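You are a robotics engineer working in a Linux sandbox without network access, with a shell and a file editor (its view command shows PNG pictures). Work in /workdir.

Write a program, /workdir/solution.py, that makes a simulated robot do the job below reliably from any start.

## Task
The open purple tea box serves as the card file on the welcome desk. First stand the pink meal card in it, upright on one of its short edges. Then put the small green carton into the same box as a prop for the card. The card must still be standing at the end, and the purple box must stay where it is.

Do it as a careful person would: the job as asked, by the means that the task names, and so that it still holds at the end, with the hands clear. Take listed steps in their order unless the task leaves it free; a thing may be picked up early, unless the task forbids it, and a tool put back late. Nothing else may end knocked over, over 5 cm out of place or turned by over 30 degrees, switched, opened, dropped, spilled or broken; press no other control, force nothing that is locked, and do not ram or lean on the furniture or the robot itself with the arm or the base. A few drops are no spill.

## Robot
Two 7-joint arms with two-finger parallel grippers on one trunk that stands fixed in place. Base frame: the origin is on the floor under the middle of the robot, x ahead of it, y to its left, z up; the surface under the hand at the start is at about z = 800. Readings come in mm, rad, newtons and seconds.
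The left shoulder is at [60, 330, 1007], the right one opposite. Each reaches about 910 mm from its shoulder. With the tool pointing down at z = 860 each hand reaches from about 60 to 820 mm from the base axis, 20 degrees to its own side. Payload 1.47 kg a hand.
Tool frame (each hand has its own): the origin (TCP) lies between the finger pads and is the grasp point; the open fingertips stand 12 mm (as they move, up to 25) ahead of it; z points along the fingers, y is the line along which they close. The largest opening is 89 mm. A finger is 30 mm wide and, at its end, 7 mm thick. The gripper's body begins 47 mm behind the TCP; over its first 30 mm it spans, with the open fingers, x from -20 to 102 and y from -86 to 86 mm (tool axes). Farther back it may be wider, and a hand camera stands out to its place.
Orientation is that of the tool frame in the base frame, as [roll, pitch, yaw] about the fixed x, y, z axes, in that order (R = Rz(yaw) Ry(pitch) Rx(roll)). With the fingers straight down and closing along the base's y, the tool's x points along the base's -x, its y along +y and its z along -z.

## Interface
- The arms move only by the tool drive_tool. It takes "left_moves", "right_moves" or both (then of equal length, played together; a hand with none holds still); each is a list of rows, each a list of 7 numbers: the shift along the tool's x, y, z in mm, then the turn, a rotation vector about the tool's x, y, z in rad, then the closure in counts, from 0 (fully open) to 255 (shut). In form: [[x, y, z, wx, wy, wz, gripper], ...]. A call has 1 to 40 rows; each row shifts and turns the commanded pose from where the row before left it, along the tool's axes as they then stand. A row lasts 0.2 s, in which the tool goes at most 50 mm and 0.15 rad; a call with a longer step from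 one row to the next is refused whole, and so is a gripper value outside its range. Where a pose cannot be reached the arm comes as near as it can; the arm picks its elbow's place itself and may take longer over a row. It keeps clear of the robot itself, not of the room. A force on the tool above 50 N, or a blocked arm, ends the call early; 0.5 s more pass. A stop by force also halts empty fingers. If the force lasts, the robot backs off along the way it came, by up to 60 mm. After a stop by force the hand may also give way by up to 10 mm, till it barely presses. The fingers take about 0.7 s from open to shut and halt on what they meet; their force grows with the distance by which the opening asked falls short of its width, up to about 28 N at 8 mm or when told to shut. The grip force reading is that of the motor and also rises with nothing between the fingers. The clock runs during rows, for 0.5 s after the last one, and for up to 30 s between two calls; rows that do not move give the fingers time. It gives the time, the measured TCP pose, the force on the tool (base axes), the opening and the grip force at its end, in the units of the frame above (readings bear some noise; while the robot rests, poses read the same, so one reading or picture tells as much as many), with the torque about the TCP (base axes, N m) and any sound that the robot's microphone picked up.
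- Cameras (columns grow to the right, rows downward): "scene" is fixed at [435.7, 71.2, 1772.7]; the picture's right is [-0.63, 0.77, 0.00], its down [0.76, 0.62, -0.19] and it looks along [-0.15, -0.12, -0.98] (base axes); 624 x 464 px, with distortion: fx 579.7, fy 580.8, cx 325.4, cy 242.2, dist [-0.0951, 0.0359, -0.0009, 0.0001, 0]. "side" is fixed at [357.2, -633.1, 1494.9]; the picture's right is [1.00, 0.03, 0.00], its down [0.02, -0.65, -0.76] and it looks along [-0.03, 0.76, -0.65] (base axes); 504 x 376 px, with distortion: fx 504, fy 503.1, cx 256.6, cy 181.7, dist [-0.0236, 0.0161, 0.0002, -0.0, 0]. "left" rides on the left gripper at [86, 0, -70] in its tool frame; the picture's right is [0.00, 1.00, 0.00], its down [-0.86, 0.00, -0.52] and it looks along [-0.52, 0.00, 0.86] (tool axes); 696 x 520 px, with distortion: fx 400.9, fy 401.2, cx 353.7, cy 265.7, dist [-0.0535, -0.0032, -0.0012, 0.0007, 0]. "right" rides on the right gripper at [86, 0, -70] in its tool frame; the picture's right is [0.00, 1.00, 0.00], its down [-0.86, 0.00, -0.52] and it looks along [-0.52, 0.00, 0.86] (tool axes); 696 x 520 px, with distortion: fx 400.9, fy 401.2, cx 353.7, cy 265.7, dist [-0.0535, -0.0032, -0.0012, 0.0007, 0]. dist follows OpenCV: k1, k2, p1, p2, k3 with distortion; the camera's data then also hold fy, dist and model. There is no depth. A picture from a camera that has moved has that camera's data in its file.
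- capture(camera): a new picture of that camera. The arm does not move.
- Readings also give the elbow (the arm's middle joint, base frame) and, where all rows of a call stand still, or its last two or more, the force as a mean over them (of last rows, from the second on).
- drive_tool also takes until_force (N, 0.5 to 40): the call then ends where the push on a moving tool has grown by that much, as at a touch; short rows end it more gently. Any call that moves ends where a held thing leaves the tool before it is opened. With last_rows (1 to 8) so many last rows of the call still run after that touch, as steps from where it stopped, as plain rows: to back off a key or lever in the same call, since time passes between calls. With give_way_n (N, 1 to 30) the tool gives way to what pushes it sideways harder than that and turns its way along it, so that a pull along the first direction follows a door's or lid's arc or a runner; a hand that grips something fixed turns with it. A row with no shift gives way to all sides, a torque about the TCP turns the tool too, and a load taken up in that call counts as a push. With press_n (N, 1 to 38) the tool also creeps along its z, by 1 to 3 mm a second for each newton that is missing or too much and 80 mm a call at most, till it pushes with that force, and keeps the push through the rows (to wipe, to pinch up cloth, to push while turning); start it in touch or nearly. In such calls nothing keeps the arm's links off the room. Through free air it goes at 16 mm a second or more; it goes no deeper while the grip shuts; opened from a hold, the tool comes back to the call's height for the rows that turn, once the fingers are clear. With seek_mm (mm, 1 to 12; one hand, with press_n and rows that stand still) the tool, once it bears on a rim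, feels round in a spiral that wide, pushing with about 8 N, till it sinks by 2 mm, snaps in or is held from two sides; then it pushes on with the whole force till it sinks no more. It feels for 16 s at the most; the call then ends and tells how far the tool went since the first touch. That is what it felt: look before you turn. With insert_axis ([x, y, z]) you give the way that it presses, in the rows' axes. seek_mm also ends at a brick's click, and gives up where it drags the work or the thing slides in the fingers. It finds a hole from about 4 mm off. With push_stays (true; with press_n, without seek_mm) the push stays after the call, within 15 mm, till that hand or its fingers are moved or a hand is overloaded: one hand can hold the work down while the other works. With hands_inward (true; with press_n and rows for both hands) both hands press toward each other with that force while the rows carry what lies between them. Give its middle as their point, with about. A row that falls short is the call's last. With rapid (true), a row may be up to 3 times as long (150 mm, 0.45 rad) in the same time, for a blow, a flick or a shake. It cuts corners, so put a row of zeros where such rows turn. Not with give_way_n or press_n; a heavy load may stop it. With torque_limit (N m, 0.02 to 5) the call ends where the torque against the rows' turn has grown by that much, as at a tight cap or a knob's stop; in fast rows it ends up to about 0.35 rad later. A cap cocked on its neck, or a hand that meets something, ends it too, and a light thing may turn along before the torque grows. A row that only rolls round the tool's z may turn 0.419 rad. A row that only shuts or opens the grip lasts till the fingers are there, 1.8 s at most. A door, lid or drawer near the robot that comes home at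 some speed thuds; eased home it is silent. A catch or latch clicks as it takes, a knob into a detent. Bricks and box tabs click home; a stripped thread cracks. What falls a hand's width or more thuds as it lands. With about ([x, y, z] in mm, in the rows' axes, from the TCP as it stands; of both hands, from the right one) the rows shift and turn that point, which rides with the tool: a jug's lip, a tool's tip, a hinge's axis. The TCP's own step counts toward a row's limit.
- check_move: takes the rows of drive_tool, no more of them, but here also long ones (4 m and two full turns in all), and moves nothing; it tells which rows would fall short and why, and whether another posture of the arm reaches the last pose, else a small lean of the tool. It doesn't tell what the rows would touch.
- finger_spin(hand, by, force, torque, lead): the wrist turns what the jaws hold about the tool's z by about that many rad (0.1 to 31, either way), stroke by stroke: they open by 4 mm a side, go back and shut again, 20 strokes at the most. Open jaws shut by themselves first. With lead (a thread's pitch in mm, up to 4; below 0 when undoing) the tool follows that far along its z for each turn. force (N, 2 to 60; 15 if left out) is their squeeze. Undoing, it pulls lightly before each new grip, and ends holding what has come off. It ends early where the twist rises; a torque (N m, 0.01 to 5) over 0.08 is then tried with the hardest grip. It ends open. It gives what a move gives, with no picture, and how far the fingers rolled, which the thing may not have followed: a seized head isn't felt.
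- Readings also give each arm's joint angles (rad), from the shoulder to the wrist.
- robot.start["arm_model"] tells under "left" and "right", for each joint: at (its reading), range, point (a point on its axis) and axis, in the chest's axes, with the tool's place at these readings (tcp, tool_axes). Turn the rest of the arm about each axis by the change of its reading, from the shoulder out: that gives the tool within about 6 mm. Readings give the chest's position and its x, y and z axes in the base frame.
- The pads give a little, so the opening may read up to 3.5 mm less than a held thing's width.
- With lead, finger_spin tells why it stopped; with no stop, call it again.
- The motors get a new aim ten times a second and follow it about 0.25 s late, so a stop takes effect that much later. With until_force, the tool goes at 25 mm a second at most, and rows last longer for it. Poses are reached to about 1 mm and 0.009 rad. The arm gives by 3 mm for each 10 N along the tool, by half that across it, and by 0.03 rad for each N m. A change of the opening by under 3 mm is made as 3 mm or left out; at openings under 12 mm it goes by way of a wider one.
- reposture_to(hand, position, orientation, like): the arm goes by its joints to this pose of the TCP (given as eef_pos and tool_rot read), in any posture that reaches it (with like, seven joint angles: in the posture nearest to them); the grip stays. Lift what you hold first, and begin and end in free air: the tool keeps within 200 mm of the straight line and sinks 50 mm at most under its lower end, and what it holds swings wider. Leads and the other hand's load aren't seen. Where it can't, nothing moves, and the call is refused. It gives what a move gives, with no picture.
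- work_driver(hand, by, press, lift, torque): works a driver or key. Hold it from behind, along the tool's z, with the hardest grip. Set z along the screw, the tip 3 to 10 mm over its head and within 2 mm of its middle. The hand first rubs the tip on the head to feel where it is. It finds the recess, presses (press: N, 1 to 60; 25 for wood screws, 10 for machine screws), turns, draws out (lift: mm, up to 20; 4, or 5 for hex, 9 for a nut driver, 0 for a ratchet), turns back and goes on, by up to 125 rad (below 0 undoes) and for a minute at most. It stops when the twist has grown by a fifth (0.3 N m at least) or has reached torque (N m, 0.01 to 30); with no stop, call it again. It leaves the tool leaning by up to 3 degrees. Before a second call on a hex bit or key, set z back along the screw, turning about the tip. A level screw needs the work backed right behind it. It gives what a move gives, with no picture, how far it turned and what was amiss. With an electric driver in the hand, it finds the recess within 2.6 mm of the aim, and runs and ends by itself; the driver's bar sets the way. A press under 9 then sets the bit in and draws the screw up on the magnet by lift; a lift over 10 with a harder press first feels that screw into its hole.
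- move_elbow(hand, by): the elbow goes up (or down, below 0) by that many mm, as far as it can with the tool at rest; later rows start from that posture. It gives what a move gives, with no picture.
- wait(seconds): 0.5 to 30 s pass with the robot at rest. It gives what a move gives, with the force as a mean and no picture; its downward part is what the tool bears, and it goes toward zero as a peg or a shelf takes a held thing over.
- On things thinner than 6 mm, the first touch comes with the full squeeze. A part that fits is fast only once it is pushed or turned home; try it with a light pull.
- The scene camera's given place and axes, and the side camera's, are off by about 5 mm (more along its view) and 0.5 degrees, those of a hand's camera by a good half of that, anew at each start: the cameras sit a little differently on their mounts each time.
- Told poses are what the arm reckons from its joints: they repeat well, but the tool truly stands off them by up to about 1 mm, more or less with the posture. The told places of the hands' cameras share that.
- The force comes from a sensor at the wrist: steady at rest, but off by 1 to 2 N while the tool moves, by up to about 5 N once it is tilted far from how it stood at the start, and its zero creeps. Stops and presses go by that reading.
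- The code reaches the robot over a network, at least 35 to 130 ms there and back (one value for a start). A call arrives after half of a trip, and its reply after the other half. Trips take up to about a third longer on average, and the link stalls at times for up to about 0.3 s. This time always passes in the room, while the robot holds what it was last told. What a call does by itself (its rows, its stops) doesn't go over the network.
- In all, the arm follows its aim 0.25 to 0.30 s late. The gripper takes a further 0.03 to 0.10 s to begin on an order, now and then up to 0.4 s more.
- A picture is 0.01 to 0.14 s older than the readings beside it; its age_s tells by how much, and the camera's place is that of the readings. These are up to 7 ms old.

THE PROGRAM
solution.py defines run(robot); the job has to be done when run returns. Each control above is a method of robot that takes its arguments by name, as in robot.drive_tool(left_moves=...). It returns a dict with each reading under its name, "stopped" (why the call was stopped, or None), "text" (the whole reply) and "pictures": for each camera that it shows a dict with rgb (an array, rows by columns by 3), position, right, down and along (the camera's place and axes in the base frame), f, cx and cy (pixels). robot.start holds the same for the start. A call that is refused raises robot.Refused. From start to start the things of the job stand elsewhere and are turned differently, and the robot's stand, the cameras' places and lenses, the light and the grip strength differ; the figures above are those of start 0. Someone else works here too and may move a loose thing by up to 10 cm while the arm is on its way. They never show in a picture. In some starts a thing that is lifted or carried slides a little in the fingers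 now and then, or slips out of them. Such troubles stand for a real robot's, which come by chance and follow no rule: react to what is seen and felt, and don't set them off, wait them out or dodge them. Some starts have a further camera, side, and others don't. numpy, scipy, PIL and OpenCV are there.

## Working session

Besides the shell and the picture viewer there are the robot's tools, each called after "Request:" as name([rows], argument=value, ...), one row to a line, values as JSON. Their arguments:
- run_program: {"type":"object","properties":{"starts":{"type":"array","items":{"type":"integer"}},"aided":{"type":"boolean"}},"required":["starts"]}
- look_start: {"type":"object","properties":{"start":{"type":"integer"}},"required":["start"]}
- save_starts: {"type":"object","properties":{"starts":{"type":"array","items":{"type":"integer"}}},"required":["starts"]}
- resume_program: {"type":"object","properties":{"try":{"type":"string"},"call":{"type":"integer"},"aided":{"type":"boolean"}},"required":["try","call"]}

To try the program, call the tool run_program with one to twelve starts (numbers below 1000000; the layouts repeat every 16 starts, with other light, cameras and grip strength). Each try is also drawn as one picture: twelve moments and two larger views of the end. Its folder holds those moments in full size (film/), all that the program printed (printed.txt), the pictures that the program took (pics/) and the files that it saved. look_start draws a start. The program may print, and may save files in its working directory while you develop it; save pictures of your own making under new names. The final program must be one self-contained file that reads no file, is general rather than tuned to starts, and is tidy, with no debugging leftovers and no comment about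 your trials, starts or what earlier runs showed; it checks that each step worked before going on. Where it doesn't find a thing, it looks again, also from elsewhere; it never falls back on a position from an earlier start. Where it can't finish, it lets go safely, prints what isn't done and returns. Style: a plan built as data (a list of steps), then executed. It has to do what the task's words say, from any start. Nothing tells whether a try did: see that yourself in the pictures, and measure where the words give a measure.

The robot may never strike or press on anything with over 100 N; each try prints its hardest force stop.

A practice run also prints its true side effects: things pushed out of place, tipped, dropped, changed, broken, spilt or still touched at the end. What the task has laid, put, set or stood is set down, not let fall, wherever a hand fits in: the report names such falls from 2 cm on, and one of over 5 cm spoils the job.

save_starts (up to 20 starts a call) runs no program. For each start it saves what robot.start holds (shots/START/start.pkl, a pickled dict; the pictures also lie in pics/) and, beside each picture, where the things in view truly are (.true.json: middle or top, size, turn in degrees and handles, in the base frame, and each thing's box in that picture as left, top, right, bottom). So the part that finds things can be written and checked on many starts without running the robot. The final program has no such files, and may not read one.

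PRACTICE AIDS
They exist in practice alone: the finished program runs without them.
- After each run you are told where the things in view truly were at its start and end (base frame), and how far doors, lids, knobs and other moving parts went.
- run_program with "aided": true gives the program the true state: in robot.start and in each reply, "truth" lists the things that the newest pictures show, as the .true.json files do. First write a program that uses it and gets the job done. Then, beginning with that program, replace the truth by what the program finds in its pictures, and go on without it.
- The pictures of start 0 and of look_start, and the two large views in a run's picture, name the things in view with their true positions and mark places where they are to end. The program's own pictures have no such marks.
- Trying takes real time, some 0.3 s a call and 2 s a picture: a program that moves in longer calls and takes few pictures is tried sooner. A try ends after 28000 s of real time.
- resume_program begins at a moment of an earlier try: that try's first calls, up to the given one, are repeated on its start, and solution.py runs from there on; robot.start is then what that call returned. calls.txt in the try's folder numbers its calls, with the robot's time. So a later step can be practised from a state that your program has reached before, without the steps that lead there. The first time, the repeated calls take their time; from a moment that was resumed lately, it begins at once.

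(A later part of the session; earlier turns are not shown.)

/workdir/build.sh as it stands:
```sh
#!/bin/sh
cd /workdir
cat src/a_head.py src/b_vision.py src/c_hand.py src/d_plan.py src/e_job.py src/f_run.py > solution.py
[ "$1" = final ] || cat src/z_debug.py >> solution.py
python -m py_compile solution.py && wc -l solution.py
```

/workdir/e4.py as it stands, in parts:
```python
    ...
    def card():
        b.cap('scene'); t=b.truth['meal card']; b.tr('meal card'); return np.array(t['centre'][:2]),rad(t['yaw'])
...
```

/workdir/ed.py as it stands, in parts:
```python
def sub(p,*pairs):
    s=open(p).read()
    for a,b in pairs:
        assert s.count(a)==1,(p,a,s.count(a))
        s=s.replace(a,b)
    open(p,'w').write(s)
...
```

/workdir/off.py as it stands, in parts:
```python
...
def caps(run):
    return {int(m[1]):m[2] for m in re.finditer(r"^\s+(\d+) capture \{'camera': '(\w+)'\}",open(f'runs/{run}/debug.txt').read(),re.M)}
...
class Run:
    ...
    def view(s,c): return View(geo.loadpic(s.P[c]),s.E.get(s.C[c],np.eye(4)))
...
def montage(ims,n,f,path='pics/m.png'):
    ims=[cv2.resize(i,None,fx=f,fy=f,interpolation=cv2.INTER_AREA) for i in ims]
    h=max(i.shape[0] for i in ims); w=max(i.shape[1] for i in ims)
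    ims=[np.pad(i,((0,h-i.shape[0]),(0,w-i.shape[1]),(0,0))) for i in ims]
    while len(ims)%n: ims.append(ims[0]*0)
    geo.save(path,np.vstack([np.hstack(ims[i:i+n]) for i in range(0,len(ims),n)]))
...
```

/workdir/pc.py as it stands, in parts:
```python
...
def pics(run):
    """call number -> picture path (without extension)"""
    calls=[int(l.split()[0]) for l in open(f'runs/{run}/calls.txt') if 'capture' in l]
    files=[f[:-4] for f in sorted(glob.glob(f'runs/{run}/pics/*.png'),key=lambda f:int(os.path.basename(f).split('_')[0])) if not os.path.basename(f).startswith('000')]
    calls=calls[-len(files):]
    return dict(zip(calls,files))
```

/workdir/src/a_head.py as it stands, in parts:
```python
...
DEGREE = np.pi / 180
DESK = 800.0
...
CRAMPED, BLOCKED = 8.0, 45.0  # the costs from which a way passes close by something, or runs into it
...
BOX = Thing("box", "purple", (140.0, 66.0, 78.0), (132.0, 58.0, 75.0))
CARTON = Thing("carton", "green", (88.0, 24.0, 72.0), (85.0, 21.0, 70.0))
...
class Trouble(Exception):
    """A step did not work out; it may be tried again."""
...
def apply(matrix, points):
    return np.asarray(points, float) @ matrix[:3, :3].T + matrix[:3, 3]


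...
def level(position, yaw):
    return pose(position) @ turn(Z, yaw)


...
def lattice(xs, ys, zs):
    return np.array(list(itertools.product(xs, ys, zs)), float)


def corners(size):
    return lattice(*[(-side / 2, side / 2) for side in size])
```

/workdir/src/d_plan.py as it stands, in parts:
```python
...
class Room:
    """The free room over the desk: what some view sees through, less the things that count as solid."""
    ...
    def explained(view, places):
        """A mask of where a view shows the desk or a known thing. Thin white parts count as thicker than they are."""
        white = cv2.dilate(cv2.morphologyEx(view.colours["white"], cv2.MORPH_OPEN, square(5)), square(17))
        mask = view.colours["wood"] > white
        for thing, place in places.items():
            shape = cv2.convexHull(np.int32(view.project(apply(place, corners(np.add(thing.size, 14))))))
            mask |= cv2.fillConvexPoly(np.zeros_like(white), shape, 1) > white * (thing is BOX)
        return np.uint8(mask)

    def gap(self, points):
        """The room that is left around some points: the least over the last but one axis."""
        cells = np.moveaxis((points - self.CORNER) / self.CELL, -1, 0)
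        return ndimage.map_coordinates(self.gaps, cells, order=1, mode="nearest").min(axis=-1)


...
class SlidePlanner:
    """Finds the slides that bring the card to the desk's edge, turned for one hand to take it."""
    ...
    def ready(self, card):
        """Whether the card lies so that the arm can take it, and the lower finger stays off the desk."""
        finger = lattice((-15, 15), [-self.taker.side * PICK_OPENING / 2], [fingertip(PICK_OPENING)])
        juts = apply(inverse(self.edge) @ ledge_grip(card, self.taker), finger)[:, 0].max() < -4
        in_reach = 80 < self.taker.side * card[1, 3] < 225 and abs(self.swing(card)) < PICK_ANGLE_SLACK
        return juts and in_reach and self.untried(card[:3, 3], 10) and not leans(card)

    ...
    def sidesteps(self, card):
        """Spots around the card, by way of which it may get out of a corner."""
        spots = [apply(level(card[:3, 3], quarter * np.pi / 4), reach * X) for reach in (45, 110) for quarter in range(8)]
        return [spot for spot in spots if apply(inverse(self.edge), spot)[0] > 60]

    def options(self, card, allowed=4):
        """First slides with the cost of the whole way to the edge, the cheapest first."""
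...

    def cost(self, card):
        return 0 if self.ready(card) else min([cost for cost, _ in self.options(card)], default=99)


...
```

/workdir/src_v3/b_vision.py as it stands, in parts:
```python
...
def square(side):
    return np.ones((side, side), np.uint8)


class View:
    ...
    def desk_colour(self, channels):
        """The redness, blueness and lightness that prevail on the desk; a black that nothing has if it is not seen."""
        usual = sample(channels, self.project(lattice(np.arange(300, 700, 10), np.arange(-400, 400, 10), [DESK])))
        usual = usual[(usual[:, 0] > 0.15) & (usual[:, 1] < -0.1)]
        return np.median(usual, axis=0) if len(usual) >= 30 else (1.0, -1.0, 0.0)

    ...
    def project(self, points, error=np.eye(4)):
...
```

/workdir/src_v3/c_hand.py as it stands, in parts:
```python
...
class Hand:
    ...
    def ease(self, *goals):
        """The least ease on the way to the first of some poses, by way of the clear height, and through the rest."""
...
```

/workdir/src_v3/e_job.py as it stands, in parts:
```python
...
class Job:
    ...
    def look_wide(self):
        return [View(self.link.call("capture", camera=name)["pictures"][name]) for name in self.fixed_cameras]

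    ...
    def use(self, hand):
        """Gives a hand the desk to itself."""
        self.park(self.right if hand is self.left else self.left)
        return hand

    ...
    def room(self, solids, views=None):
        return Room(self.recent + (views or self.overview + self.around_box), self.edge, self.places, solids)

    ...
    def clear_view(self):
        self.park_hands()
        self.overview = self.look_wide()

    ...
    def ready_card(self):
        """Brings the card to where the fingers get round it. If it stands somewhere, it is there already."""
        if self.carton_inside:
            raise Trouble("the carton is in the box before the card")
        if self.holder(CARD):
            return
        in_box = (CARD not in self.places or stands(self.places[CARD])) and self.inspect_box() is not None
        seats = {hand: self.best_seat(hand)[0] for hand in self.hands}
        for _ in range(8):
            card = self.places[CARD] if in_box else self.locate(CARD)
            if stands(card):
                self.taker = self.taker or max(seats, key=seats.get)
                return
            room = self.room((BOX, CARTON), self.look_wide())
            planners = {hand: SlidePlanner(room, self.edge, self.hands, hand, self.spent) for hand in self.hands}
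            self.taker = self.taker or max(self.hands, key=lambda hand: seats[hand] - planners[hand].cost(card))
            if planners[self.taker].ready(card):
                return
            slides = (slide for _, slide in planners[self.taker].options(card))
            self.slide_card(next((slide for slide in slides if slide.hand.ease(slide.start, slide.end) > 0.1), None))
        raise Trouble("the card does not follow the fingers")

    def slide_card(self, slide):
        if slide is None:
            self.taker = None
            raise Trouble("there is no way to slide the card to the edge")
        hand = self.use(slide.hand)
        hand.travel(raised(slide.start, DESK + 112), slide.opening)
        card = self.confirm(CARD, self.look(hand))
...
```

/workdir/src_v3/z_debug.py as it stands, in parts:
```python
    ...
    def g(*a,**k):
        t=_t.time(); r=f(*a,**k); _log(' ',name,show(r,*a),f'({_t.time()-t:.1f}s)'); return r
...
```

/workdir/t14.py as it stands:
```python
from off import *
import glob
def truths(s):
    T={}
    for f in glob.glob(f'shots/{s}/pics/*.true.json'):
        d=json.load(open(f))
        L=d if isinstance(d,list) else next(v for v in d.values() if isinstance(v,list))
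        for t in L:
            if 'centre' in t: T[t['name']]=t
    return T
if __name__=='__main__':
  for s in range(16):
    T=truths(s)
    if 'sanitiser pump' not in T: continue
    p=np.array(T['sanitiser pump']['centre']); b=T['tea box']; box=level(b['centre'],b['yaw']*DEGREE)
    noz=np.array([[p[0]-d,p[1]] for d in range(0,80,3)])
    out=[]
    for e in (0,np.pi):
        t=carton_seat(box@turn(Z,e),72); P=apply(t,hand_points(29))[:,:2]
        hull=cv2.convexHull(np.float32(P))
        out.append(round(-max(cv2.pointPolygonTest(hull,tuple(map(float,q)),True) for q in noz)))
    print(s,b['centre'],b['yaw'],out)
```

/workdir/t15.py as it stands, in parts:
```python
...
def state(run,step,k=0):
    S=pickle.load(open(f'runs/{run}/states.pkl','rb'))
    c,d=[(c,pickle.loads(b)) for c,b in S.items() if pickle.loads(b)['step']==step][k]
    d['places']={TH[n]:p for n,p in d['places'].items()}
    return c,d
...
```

View /workdir/pics/m.png

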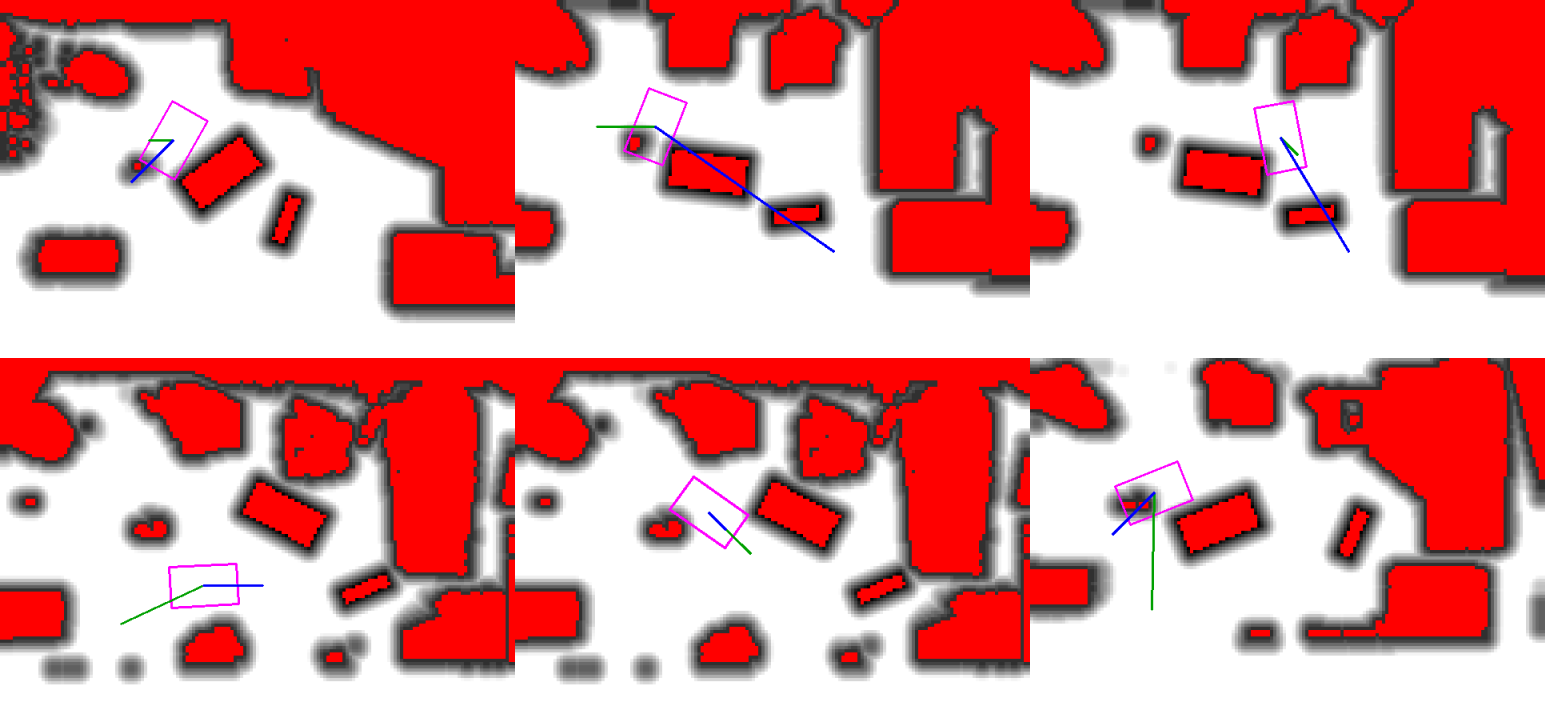

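```bash
cd /workdir && cat > t26.py <<'E'
from t15 import *
import os
ims=[]
for run in sorted(r for r in os.listdir('runs') if r[:3] in('042','043')):
    s=int(run.split('start')[1])%16; T=truths(s); 
    if 'rubber stamp' not in T: print(run,'no stamp'); continue
    p=np.array(T['rubber stamp']['centre']); R=Run.__new__(Run); R.P=pc.pics(run); R.C=caps(run); R.E={}
    best=None
    for k in R.C:
        if k>75 or R.C[k] not in('left','right'): continue
        v=R.view(k); q=v.project(p*(1,1,0)+(0,0,820))
        m=min(q[0],696-q[0],q[1],400-q[1])
        if best is None or m>best[0]: best=(m,v,q)
        if m>100: break
    row=[]
    vs=R.view([k for k in R.C if R.C[k]=='scene'][0])
    for v,q,h in ((best[1],best[2],70),(vs,vs.project(p*(1,1,0)+(0,0,820)),35)):
        f=lambda im:cv2.resize(cv2.getRectSubPix(im,(2*h,2*h),tuple(map(float,q))),(130,130))
        row+=[f(geo.gam(np.uint8(v.rgb),.75)),f(np.uint8(np.dstack([v.colours['wood']*255]*3)))]
    ims.append(np.hstack(row))
montage(ims,3,1)
E
python t26.py
```

```text
(no output)
```

View /workdir/pics/m.png

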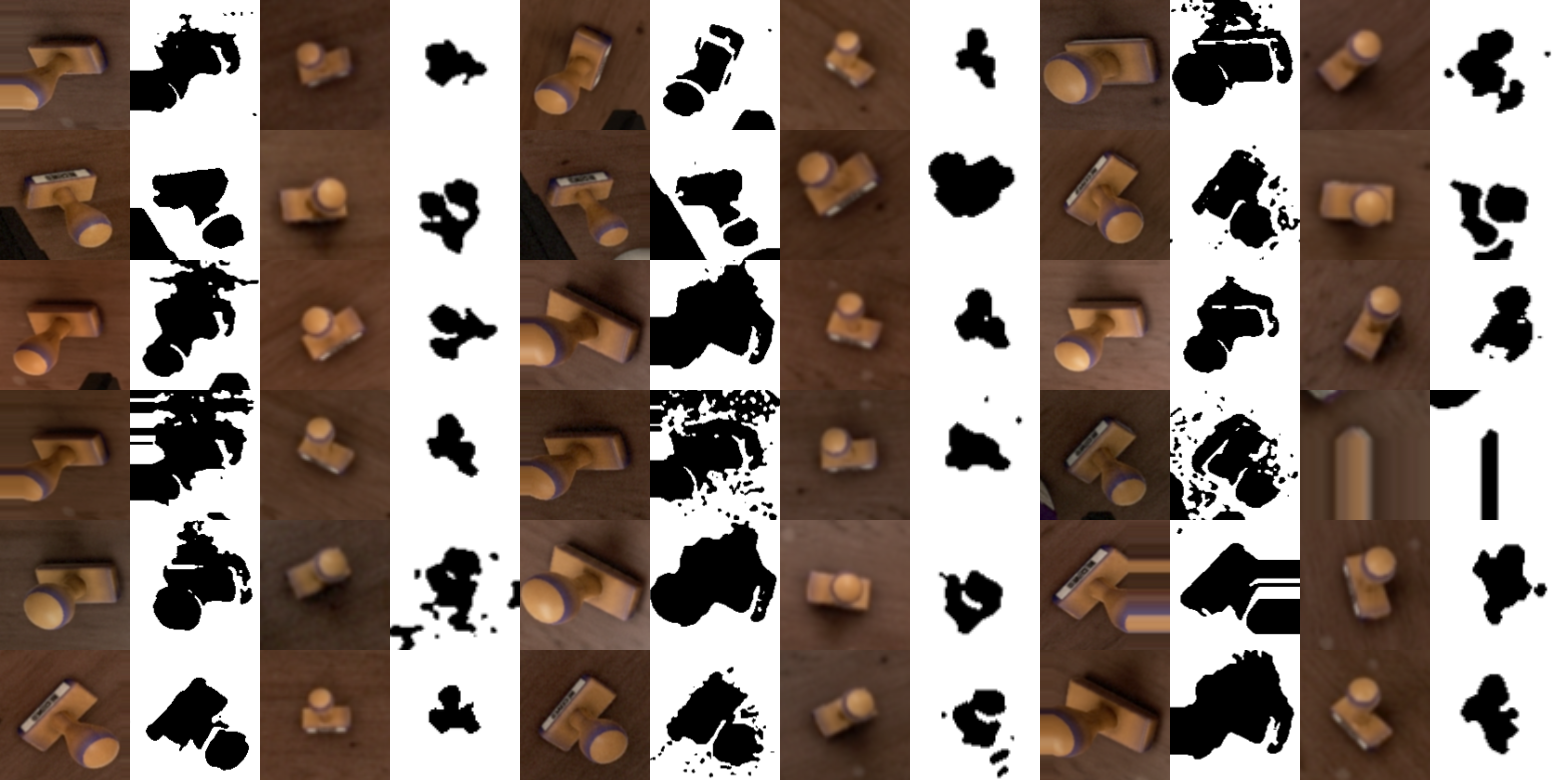

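```bash
cd /workdir && cat > t27.py <<'E'
from t15 import *
import os
from multiprocessing import Pool
base=Room.explained
def mk(kind):
    def explained(view, places):
        white = cv2.dilate(cv2.morphologyEx(view.colours["white"], cv2.MORPH_OPEN, square(5)), square(17))
        wood=view.colours["wood"]
        if kind==1: wood=cv2.morphologyEx(wood,cv2.MORPH_OPEN,square(9))
        if kind>=2:
            k=int(10*view.focal[0]/(view.camera[2,3]-DESK))|1
            solid=cv2.morphologyEx(1-wood,cv2.MORPH_OPEN,square(k if kind==3 else 5))
            wood=np.uint8(wood>cv2.dilate(solid,square(k if kind<4 else 7)))
        mask = wood > white
        for thing, place in places.items():
            shape = cv2.convexHull(np.int32(view.project(apply(place, corners(np.add(thing.size, 14 if kind<2 else 26))))))
            mask |= cv2.fillConvexPoly(np.zeros_like(white), shape, 1) > white * (thing is BOX)
        return np.uint8(mask)
    return staticmethod(explained)
def one(run):
    R=Run(run); c,d=state(run,'bring the card within grasp'); s=int(run.split('start')[1])%16; T=truths(s); t=T['rubber stamp']
    hand=[k for k in R.C if k<=c and R.C[k] in('left','right')][-3:]; wide=[k for k in R.C if k<10 and R.C[k] in('scene','side')]
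    vs=[R.view(k) for k in hand+wide]
    P=level((*t['centre'][:2],800),t['yaw']*DEGREE); pts=np.r_[apply(P,lattice((-31,0,31),(-16,16),[6])),apply(P,lattice((-12,12),(-12,12),[68]))]
    free=lattice(np.arange(330,480,10),np.arange(-200,201,10),(806,830,870))
    for n,o in T.items():
        if o.get('size'): free=free[np.linalg.norm((free-o['centre'])[:,:2],axis=1)>np.hypot(*o['size'][:2])/2+30*(n!='meal card')]
    out=[]
    for kind in range(5):
        Room.explained=mk(kind); room=Room(vs,d['edge'],d['places'],(BOX,CARTON)); g=room.gap(pts[:,None])
        out.append((g[:6].max(),g[6:].max(),100*np.mean(room.gap(free[:,None])<10)))
    return run,np.array(out)
if __name__=='__main__':
    with Pool(2) as p:
        A=[]
        for r,o in p.imap(one,sorted(r for r in os.listdir('runs') if r[:3] in('042','043'))): print(r[4:],*[str(x.round()) for x in o]); A.append(o)
    print(np.mean(A,0),np.max(A,0))
E
time python t27.py
```

```text
start33 [19.  9.  0.] [16.  9.  0.] [11.  2.  0.] [12.  2.  0.] [8. 6. 0.]
start34 [19. 11.  0.] [13. 11.  0.] [8. 5. 0.] [12.  5.  0.] [8. 4. 0.]
start36 [25. 31.  4.] [20. 24.  4.] [18. 14.  5.] [19. 14.  5.] [16. 14.  4.]
start37 [34. 30.  0.] [32. 30.  0.] [23. 11.  0.] [27. 11.  0.] [23. 10.  0.]
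start40 [30. 19.  0.] [26. 18.  0.] [25. 14.  0.] [25. 14.  0.] [22. 10.  0.]
start44 [16.  7.  0.] [16.  7.  0.] [8. 2. 0.] [8. 2. 0.] [8. 2. 0.]
start45 [22. 10.  0.] [17. 10.  0.] [14.  7.  0.] [14.  7.  0.] [14.  6.  0.]
start47 [17. 14.  0.] [17. 14.  0.] [11.  6.  0.] [12.  6.  0.] [12.  2.  0.]
start48 [20.  9. 10.] [20.  8. 11.] [19.  6. 10.] [19.  6. 10.] [16.  6. 10.]
start49 [20.  8.  0.] [13.  8.  0.] [11.  3.  0.] [12.  3.  0.] [11.  3.  0.]
start51 [19.  7.  0.] [13.  7.  0.] [ 6. -0.  0.] [9. 3. 0.] [6. 4. 0.]
start54 [37.  9.  1.] [37.  9.  1.] [36.  4.  4.] [38.  4.  3.] [38.  5.  4.]
start55 [36. 14.  0.] [36.  9.  0.] [40.  7.  0.] [40.  7.  0.] [40.  6.  0.]
start57 [26. 16.  0.] [20. 11.  0.] [16.  6.  0.] [16.  6.  0.] [13.  6.  0.]
start58 [20. 11.  0.] [20.  8.  0.] [16.  7.  0.] [15.  5.  0.] [7. 2. 0.]
start59 [17. 12.  0.] [12.  8.  0.] [8. 8. 0.] [10.  8.  0.] [7. 5. 0.]
start62 [18. 10.  4.] [18.  7.  5.] [13.  2.  4.] [13.  2.  4.] [9. 2. 4.]
start63 [18. 11.  0.] [17.  9.  0.] [8. 8. 0.] [13.  8.  0.] [8. 8. 0.]
[[22.9 13.3  1.1]
 [20.2 11.6  1.2]
 [16.2  6.4  1.2]
 [17.4  6.4  1.2]
 [14.7  5.6  1.2]] [[36.7 31.5 10.1]
 [36.7 29.6 10.6]
 [40.2 14.2  9.7]
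 [40.4 14.2  9.6]
 [40.2 13.6  9.6]]
real	1m49.447s
user	3m31.631s
sys	0m5.165s
```

```bash
cd /workdir && cat > e2.py <<'E'
from ed import *
sub('src/d_plan.py',
('''        """A mask of where a view shows the desk or a known thing. Thin white parts count as thicker than they are."""
        white = cv2.dilate(cv2.morphologyEx(view.colours["white"], cv2.MORPH_OPEN, square(5)), square(17))
        mask = view.colours["wood"] > white
''','''        """A mask of where a view shows the desk or a known thing.

        Other things count as thicker than they show; white ones the more so, since they have thin parts.
        """
        def thickened(mask, side):
            return cv2.dilate(cv2.morphologyEx(mask, cv2.MORPH_OPEN, square(5)), square(side))
        white = thickened(view.colours["white"], 17)
        mask = view.colours["wood"] > (white | thickened(1 - view.colours["wood"], 7))
'''),
('np.add(thing.size, 14)','np.add(thing.size, 22)'),
("        spots = [apply(level(card[:3, 3], quarter * np.pi / 4), reach * X) for reach in (45, 110) for quarter in range(8)]\n",
 "        spots = [apply(level(card[:3, 3], 45 * DEGREE * index), far * X) for far in (45, 110) for index in range(8)]\n"))
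sub('src/b_vision.py',
('"""The redness, blueness and lightness that prevail on the desk; a black that nothing has if it is not seen."""',
 '"""The redness, blueness and lightness that prevail on the desk. If it is not seen, they match nothing."""'))
sub('src/e_job.py',
('''            room = self.room((BOX, CARTON), self.look_wide())
            planners = {hand: SlidePlanner(room, self.edge, self.hands, hand, self.spent) for hand in self.hands}
            self.taker = self.taker or max(self.hands, key=lambda hand: seats[hand] - planners[hand].cost(card))
            if planners[self.taker].ready(card):
                return
            slides = (slide for _, slide in planners[self.taker].options(card))
            self.slide_card(next((slide for slide in slides if slide.hand.ease(slide.start, slide.end) > 0.1), None))
        raise Trouble("the card does not follow the fingers")

    def slide_card(self, slide):
        if slide is None:
            self.taker = None
            raise Trouble("there is no way to slide the card to the edge")
        hand = self.use(slide.hand)
''','''            cost, slide = self.next_slide(card, seats, self.look_wide())
            if cost > CRAMPED:
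                self.clear_view()
                self.taker = None
                cost, slide = self.next_slide(card, seats, self.overview)
            if cost == np.inf:
                raise Trouble("there is no free way to slide the card to the edge")
            if slide is None:
                return
            self.slide_card(slide)
        raise Trouble("the card does not follow the fingers")

    def next_slide(self, card, seats, views):
        """The cost of bringing the card within grasp, and the first slide of that way; no slide if it is there."""
        room = self.room((BOX, CARTON), views)
        ways = {hand: SlidePlanner(room, self.edge, self.hands, hand, self.spent).best(card)
                for hand in ([self.taker] if self.taker else self.hands)}
        self.taker = max(ways, key=lambda hand: seats[hand] - ways[hand][0])
        return ways[self.taker]

    def slide_card(self, slide):
        hand = self.use(slide.hand)
'''))
sub('src/d_plan.py',
('''    def cost(self, card):
        return 0 if self.ready(card) else min([cost for cost, _ in self.options(card)], default=99)
''','''    def best(self, card):
        """The cheapest option that is free and that the arm manages, as its cost and first slide."""
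        if self.ready(card):
            return 0.0, None
        return next(((cost, one) for cost, one in self.options(card)
                     if one.cost < BLOCKED and one.hand.ease(one.start, one.end) > 0.1), (np.inf, None))
'''))
E
python e2.py && ./build.sh && awk 'length>120{print FILENAME": "FNR}' src/[a-f]*.py; cat t22.py | head -30; python res.py 043_start58 148
```

```text
1690 solution.py
from t15 import *
for run in sys.argv[1:]:
    R=Run(run); c,d=state(run,'stand the card in the box'); s=int(run.split('start')[1])%16
    hand=[k for k in R.C if k<=c and R.C[k] in('left','right')][-3:]; wide=[k for k in R.C if k<10 and R.C[k] in('scene','side')]
    c0,_=state(run,"bring the card within grasp"); hand+=[k for k in R.C if k<=c0 and R.C[k] in("left","right")][-3:]
    room=Room([R.view(k) for k in hand+wide],d['edge'],d['places'],())
    held = lattice((-CARD.size[1] / 2, 0, CARD.size[1] / 2), [0], np.arange(0, CARD_REACH, 10))
    print(run,len(wide))
    for end in (0,np.pi):
        slot=d['places'][BOX]@turn(Z,end)
        print('  end',round(end),'carton gap',round(room.gap(apply(carton_seat(slot,72),hand_points(29)))),[(l,card_entry(slot,l,0)[:2,3].round().tolist(),round(room.gap(apply(card_entry(slot,l,0),held))),[round(room.gap(apply(card_seat(slot,l,y),hand_points(20)))) for y in (0,np.pi)]) for l in (1,-1)])
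1690 solution.py
```

```bash
cd /workdir && grep -h "slide_card" runs/03[6-9]*/debug.txt runs/04*/debug.txt | sed 's/.*cost //; s/ (.*//' | sort -n | tail -12 | tr '\n' ' '; python t22.py 043_start48 042_start45 043_start59
```

```text
2.4 2.4 2.5 2.6 3.5 9.4 10.7 13.4 31.3 50.2 52.7 61.9 043_start48 4
  end 0 carton gap 59 [(1, [530.0, 16.0], 71, [62, 41]), (-1, [545.0, -5.0], 64, [26, -5])]
  end 3 carton gap -1 [(1, [531.0, -15.0], 79, [19, 52]), (-1, [516.0, 6.0], 86, [51, 92])]
042_start45 4
  end 0 carton gap 58 [(1, [578.0, 122.0], 5, [30, -10]), (-1, [579.0, 96.0], 8, [28, -10])]
  end 3 carton gap -16 [(1, [562.0, 96.0], 12, [11, 20]), (-1, [561.0, 121.0], 5, [17, 17])]
043_start59 4
  end 0 carton gap 21 [(1, [617.0, 20.0], 14, [5, -8]), (-1, [592.0, 26.0], 32, [16, 23])]
  end 3 carton gap -1 [(1, [596.0, 43.0], 24, [18, 14]), (-1, [621.0, 36.0], 6, [12, -7])]
```

Request:
resume_program(try="043_start58", call=148)

```text
start 58: the program ran to its end; ended at 590 s after 268 calls; force stops 0; side effects: none; picture: runs/044_start58/film.png
truly, at the start (base frame, mm): meal card middle [353.0, -3.0, 801.0], turned -134.0 degrees; tea box top [533.0, -140.0, 803.0], turned -82.0 degrees; stock cube box middle [441.0, -191.0, 836.0], turned -75.0 degrees; tea box middle [533.0, -140.0, 839.0], turned -82.0 degrees; rubber stamp middle [580.0, 97.0, 839.0], turned -90.0 degrees; ticket tray middle [400.0, -463.0, 810.0], turned -90.0 degrees; sanitiser pump middle [764.0, 40.0, 964.0], slid to -0.0 (shut 0.0, open 13.0)
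truly, at the end (base frame, mm): meal card middle [555.0, -115.0, 866.0], turned 8.0 degrees; tea box top [533.0, -140.0, 803.0], turned -82.0 degrees; stock cube box middle [538.0, -151.0, 839.0], turned 98.0 degrees; tea box middle [533.0, -140.0, 839.0], turned -82.0 degrees; ticket tray middle [400.0, -463.0, 810.0], turned -90.0 degrees; coin middle [420.0, 450.0, 805.0], turned 90.0 degrees; coin middle [420.0, 400.0, 805.0], turned 90.0 degrees; coin dish middle [420.0, 400.0, 804.0], turned -90.0 degrees; coin middle [420.0, 350.0, 805.0], turned 90.0 degrees; meal ticket printer print button middle [678.0, -405.0, 888.0], slid to -0.0 (shut 0.0, open 4.0)
truly, parts that move: sanitiser pump slides from 0 (shut) to 13 (open) mm: -0 at the start, -0 to -0 on the way, -0 at the end; meal ticket printer print button slides from 0 (shut) to 4 (open) mm: -0 at the start, -0 to -0 on the way, -0 at the end; guest counter reset button slides from 0 (shut) to 4 (open) mm: -0 at the start, -0 to -0 on the way, -0 at the end; top welcome desk drawer slides from 0 (shut) to 468 (open) mm: 0 at the start, 0 to 0 on the way, 0 at the end; guest counter count button slides from 0 (shut) to 4 (open) mm: -0 at the start, -0 to -0 on the way, -0 at the end; meal ticket printer lid turns from 0 (shut) to 100 (open) degrees: -0 at the start, -0 to -0 on the way, -0 at the end; right welcome desk door turns from 0 (shut) to 108 (open) degrees: 0 at the start, 0 to 0 on the way, 0 at the end
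stand the card in the box: the card has slipped out of the left hand
The card stands in the box, and the carton props it.
```

```bash
cd /workdir && python sm.py 044; grep -l -E "cost (31.3|61.9|13.4|10.7)" runs/*/debug.txt; grep -h -E "slide_card.*cost (31.3|61.9)" runs/*/debug.txt
```

```text
044_start58 
   insp None (586,9,-5) [l 185mm 0d c2.9] (402,7,-5) [l 46mm 39d c1.3] (380,43,36) [l 87mm 0d c1.6] (315,95,38) <255 stopped in row 6 (left hand): the held thing left the tool> 
   TROUBLE the card has slipped out of the left hand 
   insp None (558,23,7) [r 161mm 0d c6.0] (409,-2,7) [r 54mm -41d c1.4] (379,-46,-35) [r 86mm 0d c1.6] (314,-95,-37) cslip 3.0 
   insp -22,22,4 take_carton right 0 slip -0.3,-0.2 slip 0.2,-0.0 
   insp -22,18,6 in
runs/038_start31/debug.txt
runs/041_start6/debug.txt
  slide_card left 25.0 [486.7  56.1 829.2] [-180.     0.  -176.8] way [ 97.9 -20.5   0. ] swing 0 cost 61.9 (49.5s)
  slide_card left 25.0 [603.3  68.2 827.3] [180.   0. 180.] way [-237.6  -22.9    0. ] swing 0 cost 31.3 (88.1s)
```

View /workdir/runs/044_start58/film.png

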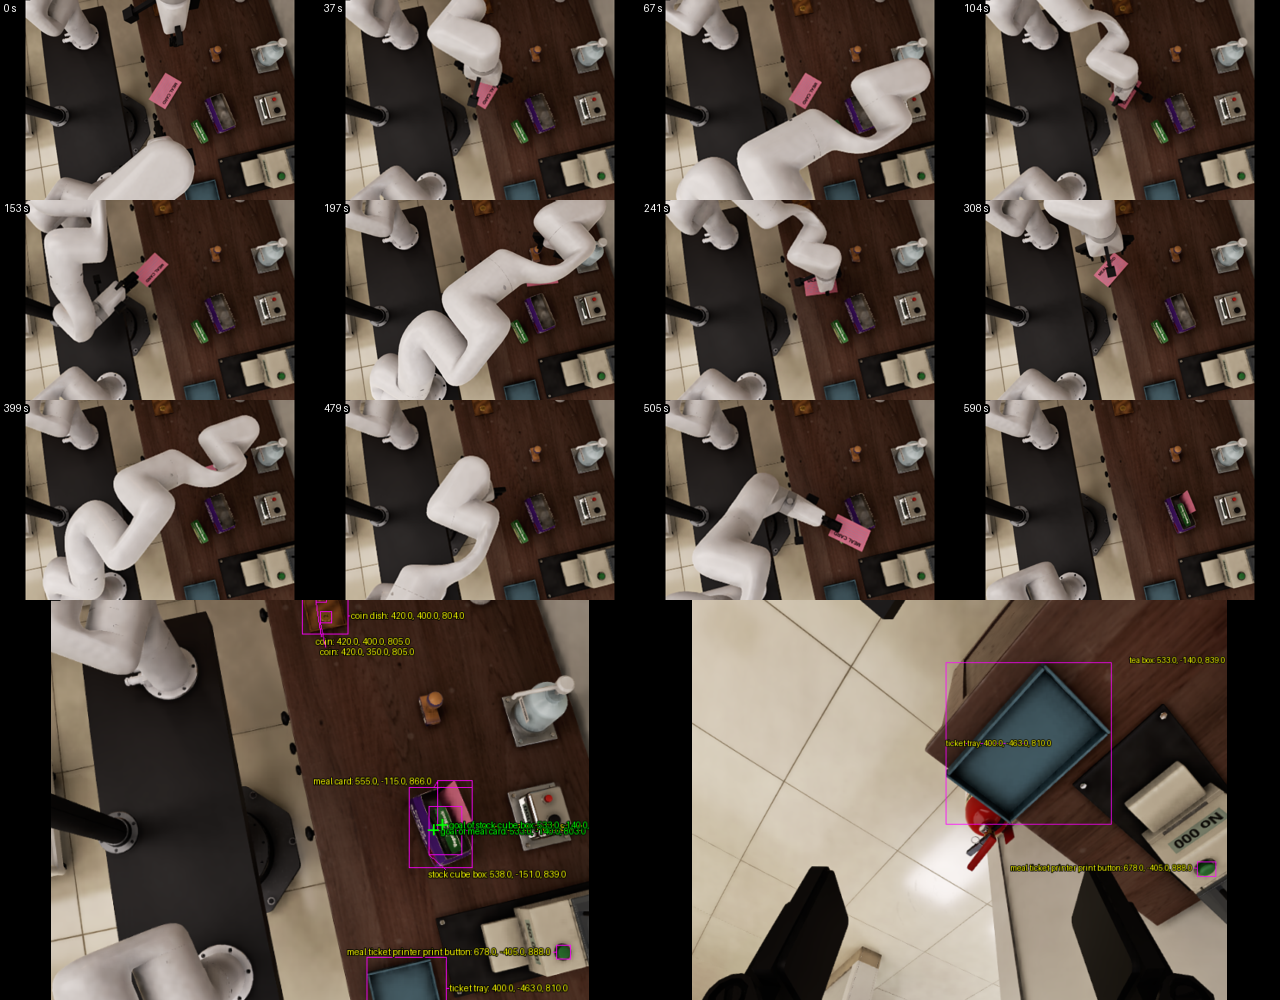

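```bash
cd /workdir && ./build.sh
```

```text
1690 solution.py
```

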